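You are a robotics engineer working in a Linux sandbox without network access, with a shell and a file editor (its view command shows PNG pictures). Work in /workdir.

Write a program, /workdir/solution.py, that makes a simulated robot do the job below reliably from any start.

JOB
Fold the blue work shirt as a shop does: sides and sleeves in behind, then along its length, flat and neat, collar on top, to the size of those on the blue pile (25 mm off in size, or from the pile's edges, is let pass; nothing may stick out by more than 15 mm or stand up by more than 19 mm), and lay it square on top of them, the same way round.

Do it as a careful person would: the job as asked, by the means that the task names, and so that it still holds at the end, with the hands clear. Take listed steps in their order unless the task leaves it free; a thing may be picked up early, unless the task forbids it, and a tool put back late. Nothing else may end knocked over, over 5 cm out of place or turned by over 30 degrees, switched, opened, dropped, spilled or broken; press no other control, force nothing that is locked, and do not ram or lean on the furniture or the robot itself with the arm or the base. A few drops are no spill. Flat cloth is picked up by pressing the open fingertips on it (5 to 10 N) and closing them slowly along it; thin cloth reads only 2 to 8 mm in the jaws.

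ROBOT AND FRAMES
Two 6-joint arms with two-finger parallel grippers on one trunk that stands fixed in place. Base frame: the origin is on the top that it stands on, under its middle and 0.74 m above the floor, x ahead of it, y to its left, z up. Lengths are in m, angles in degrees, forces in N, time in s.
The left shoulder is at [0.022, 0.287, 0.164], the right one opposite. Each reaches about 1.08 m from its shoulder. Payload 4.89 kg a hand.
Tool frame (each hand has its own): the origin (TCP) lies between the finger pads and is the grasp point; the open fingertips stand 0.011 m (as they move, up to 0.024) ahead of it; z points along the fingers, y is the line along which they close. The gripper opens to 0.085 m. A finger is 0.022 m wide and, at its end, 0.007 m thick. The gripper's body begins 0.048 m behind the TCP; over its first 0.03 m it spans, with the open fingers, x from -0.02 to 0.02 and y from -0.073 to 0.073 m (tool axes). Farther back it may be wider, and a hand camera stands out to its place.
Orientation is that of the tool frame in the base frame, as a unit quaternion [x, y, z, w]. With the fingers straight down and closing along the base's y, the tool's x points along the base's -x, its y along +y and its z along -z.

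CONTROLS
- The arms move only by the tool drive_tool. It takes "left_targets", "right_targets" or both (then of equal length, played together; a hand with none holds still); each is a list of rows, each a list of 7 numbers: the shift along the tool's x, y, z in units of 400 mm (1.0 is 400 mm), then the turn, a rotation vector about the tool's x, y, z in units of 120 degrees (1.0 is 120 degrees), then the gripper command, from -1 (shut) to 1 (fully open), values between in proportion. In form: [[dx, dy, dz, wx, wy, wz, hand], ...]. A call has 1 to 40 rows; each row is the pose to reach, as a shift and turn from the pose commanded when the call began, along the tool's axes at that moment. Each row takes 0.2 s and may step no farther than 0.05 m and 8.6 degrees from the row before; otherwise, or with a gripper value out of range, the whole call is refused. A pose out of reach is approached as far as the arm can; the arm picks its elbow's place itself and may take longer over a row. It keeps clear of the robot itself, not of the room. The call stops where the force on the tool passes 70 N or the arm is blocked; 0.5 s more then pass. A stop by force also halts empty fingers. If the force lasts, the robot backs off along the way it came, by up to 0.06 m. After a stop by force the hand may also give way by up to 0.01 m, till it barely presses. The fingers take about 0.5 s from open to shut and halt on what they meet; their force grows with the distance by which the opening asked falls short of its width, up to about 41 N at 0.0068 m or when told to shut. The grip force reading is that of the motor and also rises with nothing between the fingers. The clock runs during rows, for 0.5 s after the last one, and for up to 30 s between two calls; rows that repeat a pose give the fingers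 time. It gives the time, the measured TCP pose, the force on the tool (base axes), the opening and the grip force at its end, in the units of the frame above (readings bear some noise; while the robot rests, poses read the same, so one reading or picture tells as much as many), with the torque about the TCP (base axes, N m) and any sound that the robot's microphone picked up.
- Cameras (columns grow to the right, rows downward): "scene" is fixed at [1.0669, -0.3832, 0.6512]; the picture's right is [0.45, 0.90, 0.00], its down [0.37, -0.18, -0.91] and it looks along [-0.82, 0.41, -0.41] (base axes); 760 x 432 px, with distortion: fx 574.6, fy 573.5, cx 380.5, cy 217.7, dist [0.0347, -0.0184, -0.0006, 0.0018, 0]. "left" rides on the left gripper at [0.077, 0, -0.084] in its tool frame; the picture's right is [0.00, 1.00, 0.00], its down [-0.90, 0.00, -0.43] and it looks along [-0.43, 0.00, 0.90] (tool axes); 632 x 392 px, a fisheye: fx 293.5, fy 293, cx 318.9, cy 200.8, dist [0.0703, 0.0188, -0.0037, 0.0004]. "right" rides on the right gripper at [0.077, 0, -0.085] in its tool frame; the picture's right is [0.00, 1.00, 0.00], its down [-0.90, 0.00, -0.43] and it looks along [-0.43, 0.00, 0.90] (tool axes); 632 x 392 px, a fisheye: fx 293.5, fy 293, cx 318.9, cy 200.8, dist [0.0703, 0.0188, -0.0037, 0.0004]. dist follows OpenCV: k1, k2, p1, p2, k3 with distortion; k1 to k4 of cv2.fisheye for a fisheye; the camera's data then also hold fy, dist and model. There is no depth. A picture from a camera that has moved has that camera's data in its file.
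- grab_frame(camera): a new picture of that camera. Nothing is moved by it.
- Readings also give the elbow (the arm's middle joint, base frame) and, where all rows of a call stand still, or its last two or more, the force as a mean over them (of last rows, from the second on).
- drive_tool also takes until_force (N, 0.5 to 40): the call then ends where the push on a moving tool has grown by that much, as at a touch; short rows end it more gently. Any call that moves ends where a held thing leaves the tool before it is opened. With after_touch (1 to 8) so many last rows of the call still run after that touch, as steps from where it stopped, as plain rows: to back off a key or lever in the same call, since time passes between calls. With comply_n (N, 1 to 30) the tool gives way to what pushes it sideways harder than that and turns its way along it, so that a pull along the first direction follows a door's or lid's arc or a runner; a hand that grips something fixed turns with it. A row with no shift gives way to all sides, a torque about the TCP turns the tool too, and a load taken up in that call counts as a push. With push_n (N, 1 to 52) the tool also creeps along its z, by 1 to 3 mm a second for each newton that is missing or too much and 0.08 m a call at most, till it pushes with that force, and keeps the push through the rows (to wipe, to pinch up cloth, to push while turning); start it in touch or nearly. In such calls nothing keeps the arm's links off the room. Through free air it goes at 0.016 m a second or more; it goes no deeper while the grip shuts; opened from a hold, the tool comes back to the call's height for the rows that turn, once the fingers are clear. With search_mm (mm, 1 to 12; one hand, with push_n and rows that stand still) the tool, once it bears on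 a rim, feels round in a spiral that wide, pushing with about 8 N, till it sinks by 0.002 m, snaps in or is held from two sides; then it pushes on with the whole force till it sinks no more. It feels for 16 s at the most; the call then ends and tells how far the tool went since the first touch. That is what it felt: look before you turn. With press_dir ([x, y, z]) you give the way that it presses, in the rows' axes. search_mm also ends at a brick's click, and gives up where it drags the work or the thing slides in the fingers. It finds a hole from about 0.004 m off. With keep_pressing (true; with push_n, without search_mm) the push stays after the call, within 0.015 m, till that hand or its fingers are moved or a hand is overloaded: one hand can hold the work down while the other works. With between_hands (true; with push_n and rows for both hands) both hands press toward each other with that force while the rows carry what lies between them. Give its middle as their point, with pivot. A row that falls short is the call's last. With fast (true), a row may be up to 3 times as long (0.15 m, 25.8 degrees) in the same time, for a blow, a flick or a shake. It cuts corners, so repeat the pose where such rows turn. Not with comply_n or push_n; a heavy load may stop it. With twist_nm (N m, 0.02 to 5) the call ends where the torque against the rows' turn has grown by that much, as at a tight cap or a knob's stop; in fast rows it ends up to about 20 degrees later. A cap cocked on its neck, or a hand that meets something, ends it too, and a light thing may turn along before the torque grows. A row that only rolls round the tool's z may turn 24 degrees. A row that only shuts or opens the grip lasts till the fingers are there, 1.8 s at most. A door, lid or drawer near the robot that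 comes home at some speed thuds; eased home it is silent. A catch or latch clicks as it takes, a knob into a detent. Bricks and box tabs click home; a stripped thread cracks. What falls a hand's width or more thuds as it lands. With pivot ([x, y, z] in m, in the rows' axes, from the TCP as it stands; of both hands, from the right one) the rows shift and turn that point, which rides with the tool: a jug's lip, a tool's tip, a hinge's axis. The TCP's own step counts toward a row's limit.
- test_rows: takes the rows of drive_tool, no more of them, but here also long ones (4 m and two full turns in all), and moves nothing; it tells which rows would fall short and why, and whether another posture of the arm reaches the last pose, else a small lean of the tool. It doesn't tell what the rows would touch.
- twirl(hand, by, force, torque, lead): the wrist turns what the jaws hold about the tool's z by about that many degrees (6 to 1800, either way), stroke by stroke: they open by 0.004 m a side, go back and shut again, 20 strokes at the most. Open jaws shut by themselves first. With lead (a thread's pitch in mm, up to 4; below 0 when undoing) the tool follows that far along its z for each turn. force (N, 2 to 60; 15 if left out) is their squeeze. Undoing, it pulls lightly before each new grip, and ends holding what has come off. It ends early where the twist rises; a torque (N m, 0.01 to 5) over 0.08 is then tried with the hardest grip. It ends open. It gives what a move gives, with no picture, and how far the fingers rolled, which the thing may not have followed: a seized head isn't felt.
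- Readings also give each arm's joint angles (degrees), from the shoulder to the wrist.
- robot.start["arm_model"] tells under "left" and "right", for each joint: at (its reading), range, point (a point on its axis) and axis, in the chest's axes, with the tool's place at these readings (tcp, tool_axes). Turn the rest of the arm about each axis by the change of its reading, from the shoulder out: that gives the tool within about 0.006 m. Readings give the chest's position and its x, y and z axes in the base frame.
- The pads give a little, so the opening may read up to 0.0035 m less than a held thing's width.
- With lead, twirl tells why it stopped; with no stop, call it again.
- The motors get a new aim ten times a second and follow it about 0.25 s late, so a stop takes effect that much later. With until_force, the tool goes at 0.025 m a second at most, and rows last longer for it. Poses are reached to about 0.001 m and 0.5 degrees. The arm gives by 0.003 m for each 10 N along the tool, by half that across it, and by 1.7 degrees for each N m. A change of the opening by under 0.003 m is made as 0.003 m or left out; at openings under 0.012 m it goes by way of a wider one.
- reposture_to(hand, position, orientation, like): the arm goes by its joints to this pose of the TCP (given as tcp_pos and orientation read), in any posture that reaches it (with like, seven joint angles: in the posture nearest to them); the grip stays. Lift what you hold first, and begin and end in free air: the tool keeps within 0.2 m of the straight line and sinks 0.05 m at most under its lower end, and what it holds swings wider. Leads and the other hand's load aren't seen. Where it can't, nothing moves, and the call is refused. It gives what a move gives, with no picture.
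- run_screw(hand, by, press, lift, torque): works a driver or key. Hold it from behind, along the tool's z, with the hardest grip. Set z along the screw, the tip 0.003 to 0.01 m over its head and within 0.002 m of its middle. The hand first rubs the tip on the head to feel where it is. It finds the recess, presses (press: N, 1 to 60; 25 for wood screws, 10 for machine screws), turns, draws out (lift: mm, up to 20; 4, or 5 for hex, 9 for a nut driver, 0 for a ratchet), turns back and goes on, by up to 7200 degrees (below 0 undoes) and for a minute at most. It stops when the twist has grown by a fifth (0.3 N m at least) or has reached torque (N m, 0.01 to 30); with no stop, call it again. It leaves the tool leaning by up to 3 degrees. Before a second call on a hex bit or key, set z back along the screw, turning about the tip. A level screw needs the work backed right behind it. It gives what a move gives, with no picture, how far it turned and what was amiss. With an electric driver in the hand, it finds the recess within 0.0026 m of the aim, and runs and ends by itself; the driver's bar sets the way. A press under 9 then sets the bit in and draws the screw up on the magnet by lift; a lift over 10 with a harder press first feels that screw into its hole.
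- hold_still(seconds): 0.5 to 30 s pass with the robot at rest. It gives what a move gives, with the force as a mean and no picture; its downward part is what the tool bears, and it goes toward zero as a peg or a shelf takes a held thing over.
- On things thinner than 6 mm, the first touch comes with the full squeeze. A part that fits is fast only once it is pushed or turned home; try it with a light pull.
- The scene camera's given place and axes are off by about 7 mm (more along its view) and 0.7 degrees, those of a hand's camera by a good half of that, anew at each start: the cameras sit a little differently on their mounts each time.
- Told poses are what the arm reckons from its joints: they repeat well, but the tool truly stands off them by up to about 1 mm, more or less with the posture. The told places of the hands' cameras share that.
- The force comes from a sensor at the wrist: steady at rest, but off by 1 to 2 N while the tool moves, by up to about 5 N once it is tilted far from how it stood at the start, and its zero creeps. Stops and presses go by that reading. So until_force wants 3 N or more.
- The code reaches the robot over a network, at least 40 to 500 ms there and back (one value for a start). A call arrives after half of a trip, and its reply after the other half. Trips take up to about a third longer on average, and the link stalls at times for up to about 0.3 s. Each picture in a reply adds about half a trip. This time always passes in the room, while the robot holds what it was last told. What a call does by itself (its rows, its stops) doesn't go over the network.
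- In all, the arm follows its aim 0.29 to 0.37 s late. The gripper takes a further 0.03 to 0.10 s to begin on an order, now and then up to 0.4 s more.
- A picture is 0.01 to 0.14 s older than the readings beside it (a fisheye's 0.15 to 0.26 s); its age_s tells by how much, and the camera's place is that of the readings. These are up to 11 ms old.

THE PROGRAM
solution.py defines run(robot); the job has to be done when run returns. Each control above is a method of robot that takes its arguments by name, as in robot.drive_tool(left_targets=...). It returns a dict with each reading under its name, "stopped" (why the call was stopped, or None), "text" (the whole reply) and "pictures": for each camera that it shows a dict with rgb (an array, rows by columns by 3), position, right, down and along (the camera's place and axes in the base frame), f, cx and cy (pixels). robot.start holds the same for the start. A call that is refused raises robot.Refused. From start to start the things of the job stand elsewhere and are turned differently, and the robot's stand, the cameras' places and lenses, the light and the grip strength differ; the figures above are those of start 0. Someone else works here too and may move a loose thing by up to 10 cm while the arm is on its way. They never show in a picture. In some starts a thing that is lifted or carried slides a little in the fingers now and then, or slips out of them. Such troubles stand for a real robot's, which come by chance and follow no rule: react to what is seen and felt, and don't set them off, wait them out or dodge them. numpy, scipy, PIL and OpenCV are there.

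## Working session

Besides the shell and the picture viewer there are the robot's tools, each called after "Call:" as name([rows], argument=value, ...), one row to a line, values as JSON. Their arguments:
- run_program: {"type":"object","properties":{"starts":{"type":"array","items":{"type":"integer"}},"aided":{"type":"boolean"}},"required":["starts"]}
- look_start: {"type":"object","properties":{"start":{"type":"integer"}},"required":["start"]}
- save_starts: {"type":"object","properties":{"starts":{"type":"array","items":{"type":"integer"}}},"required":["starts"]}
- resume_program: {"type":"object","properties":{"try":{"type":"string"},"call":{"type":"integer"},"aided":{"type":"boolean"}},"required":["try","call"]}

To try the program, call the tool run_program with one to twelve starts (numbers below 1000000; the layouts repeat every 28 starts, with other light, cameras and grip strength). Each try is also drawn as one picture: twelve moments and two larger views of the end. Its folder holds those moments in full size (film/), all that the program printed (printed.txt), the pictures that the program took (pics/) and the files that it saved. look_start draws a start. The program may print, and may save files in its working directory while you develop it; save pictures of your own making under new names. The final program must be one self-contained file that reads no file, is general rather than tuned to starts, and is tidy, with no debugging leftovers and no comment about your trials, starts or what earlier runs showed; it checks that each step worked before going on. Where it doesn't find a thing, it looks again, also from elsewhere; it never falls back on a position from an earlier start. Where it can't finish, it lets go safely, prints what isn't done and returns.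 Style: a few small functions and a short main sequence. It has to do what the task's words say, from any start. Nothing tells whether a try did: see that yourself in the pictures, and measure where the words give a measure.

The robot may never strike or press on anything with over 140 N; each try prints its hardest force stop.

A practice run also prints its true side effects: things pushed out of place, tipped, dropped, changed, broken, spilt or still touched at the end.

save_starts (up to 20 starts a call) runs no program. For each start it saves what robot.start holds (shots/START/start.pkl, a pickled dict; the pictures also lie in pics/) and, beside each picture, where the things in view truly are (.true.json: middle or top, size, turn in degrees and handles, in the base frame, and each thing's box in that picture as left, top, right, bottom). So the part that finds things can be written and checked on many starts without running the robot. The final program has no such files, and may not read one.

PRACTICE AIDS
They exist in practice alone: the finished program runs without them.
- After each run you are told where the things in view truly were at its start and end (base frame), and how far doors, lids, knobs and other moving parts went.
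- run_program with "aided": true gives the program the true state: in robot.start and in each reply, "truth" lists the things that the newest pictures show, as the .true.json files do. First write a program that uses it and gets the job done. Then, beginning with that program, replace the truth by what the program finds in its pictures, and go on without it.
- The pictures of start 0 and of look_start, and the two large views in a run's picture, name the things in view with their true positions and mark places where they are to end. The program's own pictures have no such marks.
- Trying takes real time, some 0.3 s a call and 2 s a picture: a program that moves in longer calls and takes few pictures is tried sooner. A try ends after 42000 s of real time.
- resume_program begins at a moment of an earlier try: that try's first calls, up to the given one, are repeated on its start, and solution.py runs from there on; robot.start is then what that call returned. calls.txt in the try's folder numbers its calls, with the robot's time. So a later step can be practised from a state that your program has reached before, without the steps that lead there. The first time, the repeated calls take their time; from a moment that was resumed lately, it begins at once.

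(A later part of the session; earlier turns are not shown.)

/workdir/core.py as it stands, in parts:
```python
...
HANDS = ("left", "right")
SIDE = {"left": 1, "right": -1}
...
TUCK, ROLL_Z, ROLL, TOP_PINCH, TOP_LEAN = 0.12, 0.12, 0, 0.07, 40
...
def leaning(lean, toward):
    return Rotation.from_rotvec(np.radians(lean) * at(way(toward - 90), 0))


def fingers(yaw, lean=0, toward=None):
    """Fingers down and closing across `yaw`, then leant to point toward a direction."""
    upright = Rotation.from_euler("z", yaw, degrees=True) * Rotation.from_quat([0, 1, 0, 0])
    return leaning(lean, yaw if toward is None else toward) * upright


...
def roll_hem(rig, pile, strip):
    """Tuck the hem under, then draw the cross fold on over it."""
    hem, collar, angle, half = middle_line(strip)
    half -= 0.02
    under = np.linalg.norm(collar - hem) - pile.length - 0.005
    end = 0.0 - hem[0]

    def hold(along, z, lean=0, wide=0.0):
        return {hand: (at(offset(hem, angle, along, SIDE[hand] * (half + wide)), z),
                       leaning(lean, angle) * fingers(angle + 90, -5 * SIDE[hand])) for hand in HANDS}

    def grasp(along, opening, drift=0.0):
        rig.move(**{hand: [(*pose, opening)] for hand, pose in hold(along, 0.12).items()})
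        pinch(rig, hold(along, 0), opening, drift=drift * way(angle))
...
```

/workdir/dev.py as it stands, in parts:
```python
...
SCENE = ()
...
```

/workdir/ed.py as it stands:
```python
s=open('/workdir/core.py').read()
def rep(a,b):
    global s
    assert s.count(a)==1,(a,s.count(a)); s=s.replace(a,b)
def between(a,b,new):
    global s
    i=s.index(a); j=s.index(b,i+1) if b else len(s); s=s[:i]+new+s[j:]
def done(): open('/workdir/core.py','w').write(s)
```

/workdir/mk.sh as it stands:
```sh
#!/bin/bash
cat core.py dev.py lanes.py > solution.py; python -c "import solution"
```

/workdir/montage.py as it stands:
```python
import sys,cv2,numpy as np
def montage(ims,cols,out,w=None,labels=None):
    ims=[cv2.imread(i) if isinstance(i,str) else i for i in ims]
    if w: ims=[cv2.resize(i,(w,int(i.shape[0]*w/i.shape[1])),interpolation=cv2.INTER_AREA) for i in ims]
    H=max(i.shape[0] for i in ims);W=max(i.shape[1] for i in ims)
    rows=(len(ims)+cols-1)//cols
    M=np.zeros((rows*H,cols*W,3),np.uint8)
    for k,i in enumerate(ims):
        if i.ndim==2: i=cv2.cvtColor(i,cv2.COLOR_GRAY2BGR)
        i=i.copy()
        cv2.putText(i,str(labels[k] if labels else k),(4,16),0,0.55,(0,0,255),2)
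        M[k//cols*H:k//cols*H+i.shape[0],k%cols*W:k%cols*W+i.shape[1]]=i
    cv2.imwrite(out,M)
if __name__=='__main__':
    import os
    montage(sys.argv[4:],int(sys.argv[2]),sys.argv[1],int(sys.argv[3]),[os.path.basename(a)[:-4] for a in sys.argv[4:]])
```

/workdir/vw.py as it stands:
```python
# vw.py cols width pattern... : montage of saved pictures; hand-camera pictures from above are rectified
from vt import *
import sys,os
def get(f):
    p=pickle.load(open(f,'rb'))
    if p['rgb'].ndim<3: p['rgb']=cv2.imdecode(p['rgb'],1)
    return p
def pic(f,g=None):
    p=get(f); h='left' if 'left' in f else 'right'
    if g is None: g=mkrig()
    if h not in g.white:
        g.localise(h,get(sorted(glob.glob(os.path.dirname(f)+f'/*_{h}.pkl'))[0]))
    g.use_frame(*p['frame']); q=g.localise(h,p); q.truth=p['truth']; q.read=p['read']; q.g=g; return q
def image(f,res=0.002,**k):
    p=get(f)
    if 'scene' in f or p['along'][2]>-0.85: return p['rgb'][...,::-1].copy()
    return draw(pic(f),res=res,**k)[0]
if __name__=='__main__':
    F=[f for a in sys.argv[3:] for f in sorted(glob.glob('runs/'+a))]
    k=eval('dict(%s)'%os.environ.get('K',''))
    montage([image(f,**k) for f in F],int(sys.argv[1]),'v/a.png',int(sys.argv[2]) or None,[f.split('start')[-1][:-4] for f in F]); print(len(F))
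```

```bash
cd /workdir && sed -n 285,345p core.py; cat kin.py vt.py
```

```text
def find_tip(picture, holder):
    """The ray to the lowest tip of what hangs from the place `holder`."""
    near = picture.cloth.copy()
    if not near.any():
        return None
    rays, gap = picture.rays(near), (holder - picture.position)[:2]
    flat = np.hypot(rays[:, 0], rays[:, 1])
    height = picture.position[2] + np.linalg.norm(gap) * rays[:, 2] / flat
    aside = rays[:, :2] @ way(bearing(gap) + 90) / flat * np.linalg.norm(gap)
    near[picture.cloth] = (abs(aside) < 0.17) & (height > 0.12) & (rays[:, :2] @ gap > 0)
    shirt = largest(near)[picture.cloth]
    if shirt.sum() < 300:
        return None
    ray = rays[shirt & (height < height[shirt].min() + 0.012)].mean(0)
    return ray / np.linalg.norm(ray)


def meeting(*lines):
    """The point nearest to some lines, each given by a point and a unit direction."""
    across = [np.eye(3) - np.outer(direction, direction) for _, direction in lines]
    return np.linalg.solve(sum(across), sum(m @ point for m, (point, _) in zip(across, lines)))


def find_shoulder(picture, pile):
    """The shoulder seam of the sleeve that lies open toward the edge, and the shirt's direction."""
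    view = top_view(picture, pile=pile)
    fit, origin, angle = max((match(view, part, range(-80, -24, 3)) for part in (SLEEVE, SHOULDER)), key=lambda m: m[0])
    return (offset(origin, angle, 0.568, -0.195), angle) if fit > 0.55 else None


def find_fold_line(picture, pile):
    """Hem and shoulder end of the outer side's fold line, and whether the print lies up."""
    view = top_view(picture, pile=pile)
    hem_fit, *hem = match(view, HEM_CORNER, range(-21, 22, 3))
    neck_fit, *neck = match(view, NECK, range(-21, 22, 3))
    ends = offset(*hem, 0.022, -pile.width / 2), offset(*neck, 0.585, -pile.width / 2)
    if min(hem_fit, neck_fit) < 0.5 or abs(np.linalg.norm(ends[1] - ends[0]) - 0.58) > 0.04:
        return None
    chest = offset(*neck, *np.meshgrid(np.arange(0.38, 0.49, CELL), np.arange(-0.09, 0.03, CELL)))
    return ends, (picture.sample(picture.table, chest, 0.004) > 0).mean() > 0.03


def find_strip(picture, pile, length=0.5):
    """The shirt lying along u: the u of its cross-sections, their outer and their inner w."""
    shirt = largest(top_view(picture, 0.008, pile) > 0)
    rows = np.flatnonzero(shirt.any(1))
    if len(rows) * CELL < length:
        return None
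    w = GRID[0, :, 1]
    return GRID[rows, 0, 0], w[shirt[rows].argmax(1)], w[::-1][shirt[rows, ::-1].argmax(1)]


def seek(rig, what, find, u=0.5, w=0.3):
    """Look down on the table with the left hand, from other places too, till find(picture) answers."""
    for du, dw in ((0, 0), (-0.08, -0.08), (0.08, 0.05)):
        rig.move(left=[((u + du, w + dw, 0.54), fingers(-90, -3), OPEN)])
        found = find(rig.look("left"))
        if found is not None:
            return found
import numpy as np
from scipy.spatial.transform import Rotation as Rot
LIM=np.array([[-170,170],[-95,112],[2,164],[-66,273],[-170,170],[-175,175]])
def ik(hand,p,R,flip=False):
    """joint angles (6) and link points; None when out of reach"""
    m=np.array([1,-1,1.]) if hand=='left' else np.ones(3)
    M=R.as_matrix(); z=M[:,2]*m; x=M[:,0]*m
    B=np.array([0.06,-0.42,0.164]); W=np.asarray(p)*m-0.242*z-B
    d=np.hypot(W[0],W[1])
    if d<0.135: return None
    q1=np.arctan2(W[1],W[0])-np.arcsin(0.134/d)
    f=np.array([np.cos(q1),np.sin(q1),0]); l=np.array([-f[1],f[0],0]); up=np.array([0,0,1.])
    k=np.cross(z,l); n=np.linalg.norm(k); k=k/n*(-1 if flip else 1)
    q5=np.arctan2(n*(-1 if flip else 1),z@l)
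    W1=W-0.1*k; r,h=W1@f,W1[2]
    c=(r*r+h*h-0.425**2-0.392**2)/(2*0.425*0.392)
    if abs(c)>1: return None
    q3=np.arccos(c); q2=np.arctan2(r,h)-np.arctan2(0.392*np.sin(q3),0.425+0.392*c)
    q4=q2+q3+np.pi/2-np.arctan2(k@f,k[2]); q4=(q4+np.radians(76))%(2*np.pi)-np.radians(76)
    q6=np.arctan2(np.cross(-k,x)@z,-k@x)
    E=0.425*(np.sin(q2)*f+np.cos(q2)*up)
    pts=np.array([0.138*l,E+0.138*l,E+0.007*l,W1-0.127*l,W1,W,W+0.1*z,W+0.2*z,W+0.242*z,W+0.158*z+0.077*x])+B
    return np.degrees([q1,q2,q3,q4,q5,q6]),pts*m
def check(hand,path):
    out=[];prev=None
    for i,(p,R,*_) in enumerate(path):
        s=ik(hand,p,R)
        if s is None: out.append((i,'reach'));continue
        q=s[0]
        if ((q<LIM[:,0]+3)|(q>LIM[:,1]-3)).any() or q[4]<12: out.append((i,'limit',np.round(q)))
        if prev is not None and np.abs(q-prev).max()>30: out.append((i,'jump',np.round(q-prev)))
        prev=q
    return out
def balls(hand,p,R):
    s=ik(hand,p,R)
    if s is None: return None
    P=s[1]; out=[]
    for i,j,r,n in[(0,1,0.055,10),(2,3,0.045,10),(3,4,0.05,4),(4,5,0.05,4),(5,6,0.045,4),(6,7,0.04,3)]:
        out+=[[*(P[i]+t*(P[j]-P[i])),r] for t in np.linspace(0,1,n)]
    out[-1][3]=0.025
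    y=R.apply([0,1,0]); z=R.apply([0,0,1])
    out+=[[*P[9],0.025],[*(p-0.06*z+0.045*y),0.02],[*(p-0.06*z-0.045*y),0.02]]
    return np.array(out)
NAMES=['shoulder','ujoint','upper','elbow','fore','w1','w2','w3','eef','grip','cam','fingers']
def caps(hand,p,R):
    s=ik(hand,p,R)
    if s is None: return None
    P=s[1]; n=lambda v:v/np.linalg.norm(v)
    B=np.array([0.06,0.42*(1 if hand=='left' else -1),0.164]); l=n(P[0]-B); a=n(P[1]-P[0]); f=n(P[3]-P[2]); k=n(P[5]-P[4]); z=R.apply([0,0,1]); y=R.apply([0,1,0])
    S=[(B-[0,0,0.1],B+[0,0,0.02],.06),(P[0]-.1*l,P[0]+.02*l,.06),(P[0],P[0]+.4*a,.05),(P[2]+.02*l,P[2]+.14*l,.055),(P[2]+.01*f,P[2]+.39*f,.038),
       (P[3]-.02*l,P[3]+.12*l,.04),(P[4]-.01*k,P[4]+.11*k,.04),(P[5]-.02*z,P[5]+.06*z,.04),(P[5]+.06*z,P[5]+.1*z,.04),(P[6],P[6]+.06*z,.04),(P[9],P[9],.025),(p-0.05*z+0.04*y,p-0.05*z-0.04*y,0.02)]
    return np.array([[[*(u+t*(v-u)),r] for t in np.linspace(0,1,14)] for u,v,r in S])
def gaps(a,b):
    return (np.linalg.norm(a[:,None,:,None,:3]-b[None,:,None,:,:3],axis=4)-a[:,None,:,None,3]-b[None,:,None,:,3]).min((2,3))
if __name__=='__main__':
    from lib import down
    Q=Rot.from_quat
    print(ik('right',[0.4502,-0.019,0.7498],Q([0,0.866,0,0.5]))[0],'48.1, 2.8, 55.4, 107.3, 130.2, 29.1')
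    print(ik('left',[0.4498,0.5,0.35],Q([0.578,0.58,-0.406,0.406]))[0],'-54.0, 6.7, 92.4, 33.3, 56.3, -166.0')
    print(ik('left',[0.5429,0.1414,0.3293],Q([0,1,0,0]))[0],'16.1, 6.7, 85.5, 92.2, 90.0, 16.1')
    for h,s in(('right',-1),('left',1)):
      for xy in [(0.4,0),(0.35,0.15*s),(0.45,0.1*s),(0.6,-0.15)]:
        yaw=np.degrees(np.arctan2(xy[1]-0.42*s,xy[0]-.06))
        print(h,xy,[(t,round(max([z for z in np.arange(0,1.4,0.01) if ik(h,(*xy,z),down(yaw,t)) is not None]+[0]),2)) for t in(0,45,70,90,110,130)])
# vision test helpers
import core, pickle, numpy as np, cv2, glob, time
from core import *
from montage import montage
def mkrig(angle=45,d=0.44):
    class R: start={h+k:v for h in HANDS for k,v in(('_orientation',[0,1,0,0]),('_tcp_pos',[0,0,0]))}
    g=Rig(R); g.use_frame(angle,at(way(angle-90)*d,0)); return g
def load(g,f):
    p=pickle.load(open(f,'rb')); pic=g.localise('left' if 'left' in f else 'right',p); pic.truth=p.get('truth'); return pic
def draw(pic,z=0.004,u0=-0.1,u1=1.15,res=0.002,w0=-0.1,w1=0.6):
    G=np.stack(np.meshgrid(np.arange(u0,u1,res),np.arange(w1,w0,-res)),-1)
    im=np.dstack([(pic.sample(pic.rgb[...,k]/255,G,z)+1)*127.5 for k in(2,1,0)]).astype(np.uint8).copy()
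    f=lambda p:(int(round((p[0]-u0)/res)),int(round((w1-p[1])/res)))
    return im,f
def poly(im,f,outline,origin,angle,c=(0,0,255)):
    o=np.array(outline); cv2.polylines(im,[np.array([f(p) for p in offset(origin,angle,o[:,0],o[:,1])])],False,c,1)
```

View /workdir/start0/pics/000_scene.png

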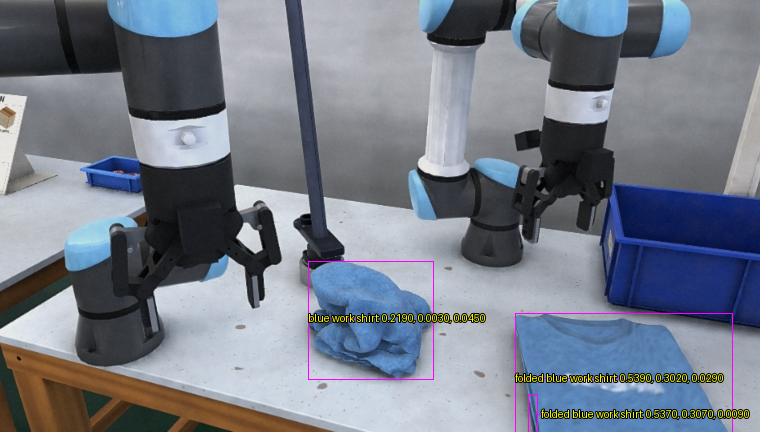

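```bash
cd /workdir && sed -n 345,372p core.py; python - <<'E'
from ed import *
import ed
rep("leaning(lean, angle) * fingers(angle + 90, -5 * SIDE[hand])) for hand in HANDS}","leaning(lean, angle) * fingers(angle - 90 * SIDE[hand], 5)) for hand in HANDS}")
done()
E
time K="TUCK=0,ROLL_Z=0.2,ROLL=-90,TOP_LEAN=0" python mock.py 6 11; K="TUCK=0.12" python mock.py 6 11
```

```text
            return found
    raise Trouble(f"{what} was not found")


# Handling cloth

def pinch(rig, places, opening, above=0.08, drift=(0, 0)):
    """Press the open fingertips on the cloth and shut them. places: hand -> (point, turn)."""
    rig.move(step=[0.049, 0.04, 0.012], **{
        hand: [(at(point, above), turn, opening), (at(point, 0.02),), (at(point, 0.005),)]
        for hand, (point, turn) in places.items()})
    paths = {}
    for hand in places:
        tips, turn, _ = rig.pose[hand]
        tcp = tips - to_tips(turn, opening)
        paths[hand] = [(tcp + to_tips(turn, part * opening) + (1 - part) * at(drift, 0), turn, part * opening)
                       for part in CLOSE]
    rig.play(paths, push_n=7)
    if not all(rig.holds(hand) for hand in places):
        raise Trouble("a pinch came up empty")


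def rest_pose(hand):
    return ((0.5, 0.3, 0.54), fingers(-90, -3), OPEN) if hand == "left" else ((0.05, 0.08, 0.35), fingers(0), OPEN)


def release(rig, hands=HANDS):
    """Open a little, draw the fingers back off the cloth and go out of the way."""
NEAR fold:656>spread:535>lay_out:541>carry:384 {'pole right': (0.015, 21)} of 22
NEAR fold:656>spread:535>lay_out:542>release:379 {'pole right': (0.018, 3)} of 21
NEAR fold:659>roll_hem:604>follow:571 {'pole left': (-0.012, 28)} of 29
NEAR fold:659>roll_hem:606>release:379 {'pole left': (-0.009, 1)} of 22
start 6 calls 53 time 178 {'survey': 4, 'seek': 1, 'fold>slide_pile': 28, 'fold>take_diagonal': 31, 'fold>spread': 32, 'fold>fold_sides': 25, 'fold>seek': 3, 'fold>roll_hem': 18, 'fold>feel_top': 8, 'fold>fold_onto_pile': 27}
start 11 calls 53 time 178 {'survey': 4, 'seek': 1, 'fold>slide_pile': 28, 'fold>take_diagonal': 31, 'fold>spread': 33, 'fold>fold_sides': 25, 'fold>seek': 3, 'fold>roll_hem': 18, 'fold>feel_top': 8, 'fold>fold_onto_pile': 27}
NEAR fold:656>spread:535>lay_out:541>carry:384 {'pole right': (0.015, 21)} of 22
NEAR fold:656>spread:535>lay_out:542>release:379 {'pole right': (0.018, 3)} of 21
NEAR fold:659>roll_hem:604>follow:571 {'pole left': (-0.012, 18)} of 19
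NEAR fold:659>roll_hem:606>release:379 {'pole left': (-0.009, 1)} of 22
start 6 calls 57 time 183 {'survey': 4, 'seek': 1, 'fold>slide_pile': 28, 'fold>take_diagonal': 31, 'fold>spread': 32, 'fold>fold_sides': 25, 'fold>seek': 3, 'fold>roll_hem': 28, 'fold>feel_top': 8, 'fold>fold_onto_pile': 22}
start 11 calls 57 time 184 {'survey': 4, 'seek': 1, 'fold>slide_pile': 28, 'fold>take_diagonal': 31, 'fold>spread': 33, 'fold>fold_sides': 25, 'fold>seek': 3, 'fold>roll_hem': 28, 'fold>feel_top': 8, 'fold>fold_onto_pile': 22}
real	0m4.183s
user	0m4.251s
sys	0m0.073s
```

```bash
cd /workdir && python - <<'E'
from ed import *
rep("end = 0.0 - hem[0]","end = 0.03 - hem[0]")
done()
E
K="TUCK=0,ROLL_Z=0.2,ROLL=-90,TOP_LEAN=0" python mock.py 6 11; K="TUCK=0.12" python mock.py 6 3 11
cat > lanes.py <<'E'
COMMON = dict(SCENE=('follow',))
LANES = {
    113: dict(TUCK=0, ROLL_Z=0.12, ROLL=0, TOP_LEAN=40),
    114: dict(TUCK=0, ROLL_Z=0.2, ROLL=-90, TOP_LEAN=0),
    115: dict(TUCK=0.12, ROLL_Z=0.1, ROLL=0, TOP_LEAN=40),
    116: dict(TUCK=0.12, ROLL_Z=0.14, ROLL=-90, TOP_LEAN=0),
    119: dict(TUCK=0.10, ROLL_Z=0.08, ROLL=-90, TOP_LEAN=15, TOP_PINCH=0.06),
    123: dict(TUCK=0, ROLL_Z=0.16, ROLL=0, TOP_LEAN=25, TOP_PINCH=0.085),
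}
E
./mk.sh
```

```text
NEAR fold:656>spread:535>lay_out:541>carry:384 {'pole right': (0.015, 21)} of 22
NEAR fold:656>spread:535>lay_out:542>release:379 {'pole right': (0.018, 3)} of 21
NEAR fold:659>roll_hem:604>follow:571 {'pole left': (0.014, 29)} of 30
NEAR fold:659>roll_hem:606>release:379 {'pole left': (0.016, 1)} of 21
start 6 calls 53 time 178 {'survey': 4, 'seek': 1, 'fold>slide_pile': 28, 'fold>take_diagonal': 31, 'fold>spread': 32, 'fold>fold_sides': 25, 'fold>seek': 3, 'fold>roll_hem': 18, 'fold>feel_top': 8, 'fold>fold_onto_pile': 27}
start 11 calls 53 time 178 {'survey': 4, 'seek': 1, 'fold>slide_pile': 28, 'fold>take_diagonal': 31, 'fold>spread': 33, 'fold>fold_sides': 25, 'fold>seek': 3, 'fold>roll_hem': 18, 'fold>feel_top': 8, 'fold>fold_onto_pile': 27}
NEAR fold:656>spread:535>lay_out:541>carry:384 {'pole right': (0.015, 21)} of 22
NEAR fold:656>spread:535>lay_out:542>release:379 {'pole right': (0.018, 3)} of 21
NEAR fold:659>roll_hem:604>follow:571 {'pole left': (0.014, 18)} of 19
NEAR fold:659>roll_hem:606>release:379 {'pole left': (0.016, 1)} of 21
start 6 calls 57 time 183 {'survey': 4, 'seek': 1, 'fold>slide_pile': 28, 'fold>take_diagonal': 31, 'fold>spread': 32, 'fold>fold_sides': 25, 'fold>seek': 3, 'fold>roll_hem': 28, 'fold>feel_top': 8, 'fold>fold_onto_pile': 22}
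start 3 calls 57 time 184 {'survey': 5, 'seek': 1, 'fold>slide_pile': 29, 'fold>take_diagonal': 31, 'fold>spread': 33, 'fold>fold_sides': 25, 'fold>seek': 3, 'fold>roll_hem': 28, 'fold>feel_top': 8, 'fold>fold_onto_pile': 22}
start 11 calls 57 time 184 {'survey': 4, 'seek': 1, 'fold>slide_pile': 28, 'fold>take_diagonal': 31, 'fold>spread': 33, 'fold>fold_sides': 25, 'fold>seek': 3, 'fold>roll_hem': 28, 'fold>feel_top': 8, 'fold>fold_onto_pile': 22}
```

Call:
run_program(starts=[113,114,115,116,119,123], aided=true)

```text
start 113: the program ran to its end; ended at 233 s after 76 calls; force stops 0; side effects: none; picture: runs/018_start113/film.png
truly, at the start (base frame, m): blue work shirt middle [0.283, -0.019, 0.045], its own corners (two of the hem, then the upper outer ends) [[0.275, -0.028, 0.055], [0.361, -0.056, 0.002], [0.294, -0.044, 0.001], [0.35, 0.087, 0.001]], the middle of its top edge [0.307, 0.011, 0.004], 13% lying open; folded blue work shirt middle [0.622, 0.302, 0.029], turned 55.0 degrees; folded blue work shirt middle [0.618, 0.304, 0.009], turned 53.0 degrees
truly, at the end (base frame, m): blue work shirt middle [0.658, 0.219, 0.029], its own corners (two of the hem, then the upper outer ends) [[0.643, 0.008, -0.057], [0.81, 0.153, -0.207], [0.69, 0.291, 0.04], [0.613, 0.184, 0.04]], the middle of its top edge [0.546, 0.376, 0.041], 33% lying open

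start 114: the program ran to its end; ended at 199 s after 70 calls; force stops 0; side effects: shirt pile was pushed out of place; picture: runs/018_start114/film.png
truly, at the start (base frame, m): blue work shirt middle [0.339, -0.027, 0.045], its own corners (two of the hem, then the upper outer ends) [[0.329, -0.034, 0.055], [0.408, -0.079, 0.002], [0.345, -0.053, 0.001], [0.427, 0.063, 0.001]], the middle of its top edge [0.369, -0.003, 0.004], 13% lying open; folded blue work shirt middle [0.718, 0.412, 0.029], turned 41.0 degrees; folded blue work shirt middle [0.724, 0.425, 0.009], turned 39.0 degrees
truly, at the end (base frame, m): blue work shirt middle [0.592, 0.188, 0.042], its own corners (two of the hem, then the upper outer ends) [[0.523, 0.056, 0.01], [0.547, -0.008, 0.003], [0.739, 0.311, 0.038], [0.488, 0.157, 0.031]], the middle of its top edge [0.45, 0.383, 0.041], 38% lying open; folded blue work shirt middle [0.577, 0.267, 0.029], turned 50.0 degrees; folded blue work shirt middle [0.576, 0.266, 0.009], turned 50.0 degrees
Not done: a move fell short

start 115: the program ran to its end; ended at 165 s after 66 calls; force stops 0; side effects: shirt pile was pushed out of place; picture: runs/018_start115/film.png
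truly, at the start (base frame, m): blue work shirt middle [0.331, -0.038, 0.045], its own corners (two of the hem, then the upper outer ends) [[0.327, -0.049, 0.055], [0.417, -0.049, 0.002], [0.349, -0.058, 0.001], [0.363, 0.084, 0.001]], the middle of its top edge [0.345, -0.002, 0.004], 13% lying open; folded blue work shirt middle [0.59, 0.256, 0.029], turned 48.0 degrees; folded blue work shirt middle [0.59, 0.263, 0.009], turned 45.0 degrees
truly, at the end (base frame, m): blue work shirt middle [0.269, -0.098, 0.023], its own corners (two of the hem, then the upper outer ends) [[0.237, -0.067, 0.03], [0.353, -0.13, 0.021], [0.267, -0.043, 0.042], [0.331, -0.093, 0.033]], the middle of its top edge [0.371, -0.007, 0.002], 21% lying open
Not done: the folded shirt was not found

start 116: the program ran to its end; ended at 242 s after 82 calls; force stops 0; side effects: none; picture: runs/018_start116/film.png
truly, at the start (base frame, m): blue work shirt middle [0.319, 0.046, 0.045], its own corners (two of the hem, then the upper outer ends) [[0.311, 0.037, 0.055], [0.395, 0.005, 0.002], [0.329, 0.021, 0.001], [0.391, 0.149, 0.001]], the middle of its top edge [0.345, 0.075, 0.004], 13% lying open; folded blue work shirt middle [0.625, 0.355, 0.029], turned 44.0 degrees; folded blue work shirt middle [0.628, 0.366, 0.009], turned 42.0 degrees
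truly, at the end (base frame, m): blue work shirt middle [0.642, 0.239, 0.038], its own corners (two of the hem, then the upper outer ends) [[0.514, 0.174, 0.002], [0.699, 0.115, 0.005], [0.789, 0.431, 0.001], [0.593, 0.236, 0.04]], the middle of its top edge [0.531, 0.433, 0.041], 38% lying open

start 119: the program ran to its end; ended at 171 s after 65 calls; force stops 0; side effects: shirt pile was pushed out of place; picture: runs/018_start119/film.png
truly, at the start (base frame, m): blue work shirt middle [0.273, 0.007, 0.045], its own corners (two of the hem, then the upper outer ends) [[0.265, -0.002, 0.055], [0.351, -0.029, 0.002], [0.284, -0.017, 0.001], [0.34, 0.114, 0.001]], the middle of its top edge [0.297, 0.038, 0.004], 13% lying open; folded blue work shirt middle [0.631, 0.393, 0.029], turned 50.0 degrees; folded blue work shirt middle [0.63, 0.399, 0.009], turned 47.0 degrees
truly, at the end (base frame, m): blue work shirt middle [0.239, -0.077, 0.023], its own corners (two of the hem, then the upper outer ends) [[0.194, -0.06, 0.016], [0.29, -0.143, 0.022], [0.234, -0.011, 0.009], [0.302, -0.071, 0.001]], the middle of its top edge [0.364, 0.033, 0.002], 22% lying open
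Not done: the folded shirt was not found

start 123: the program ran to its end; ended at 196 s after 66 calls; force stops 0; side effects: shirt pile was pushed out of place; work shirt is still touched; picture: runs/018_start123/film.png
truly, at the start (base frame, m): blue work shirt middle [0.354, -0.043, 0.045], its own corners (two of the hem, then the upper outer ends) [[0.345, -0.051, 0.055], [0.426, -0.092, 0.002], [0.361, -0.069, 0.001], [0.436, 0.052, 0.001]], the middle of its top edge [0.383, -0.018, 0.004], 13% lying open; folded blue work shirt middle [0.726, 0.349, 0.029], turned 53.0 degrees; folded blue work shirt middle [0.722, 0.352, 0.009], turned 50.0 degrees
truly, at the end (base frame, m): blue work shirt middle [0.388, -0.082, 0.04], its own corners (two of the hem, then the upper outer ends) [[0.353, -0.06, 0.002], [0.413, -0.134, 0.004], [0.391, 0.002, 0.074], [0.471, -0.033, 0.027]], the middle of its top edge [0.478, -0.014, 0.049], 23% lying open; folded blue work shirt middle [0.645, 0.212, 0.029], turned 64.0 degrees; folded blue work shirt middle [0.67, 0.248, 0.009], turned 67.0 degrees
Not done: a move fell short
```

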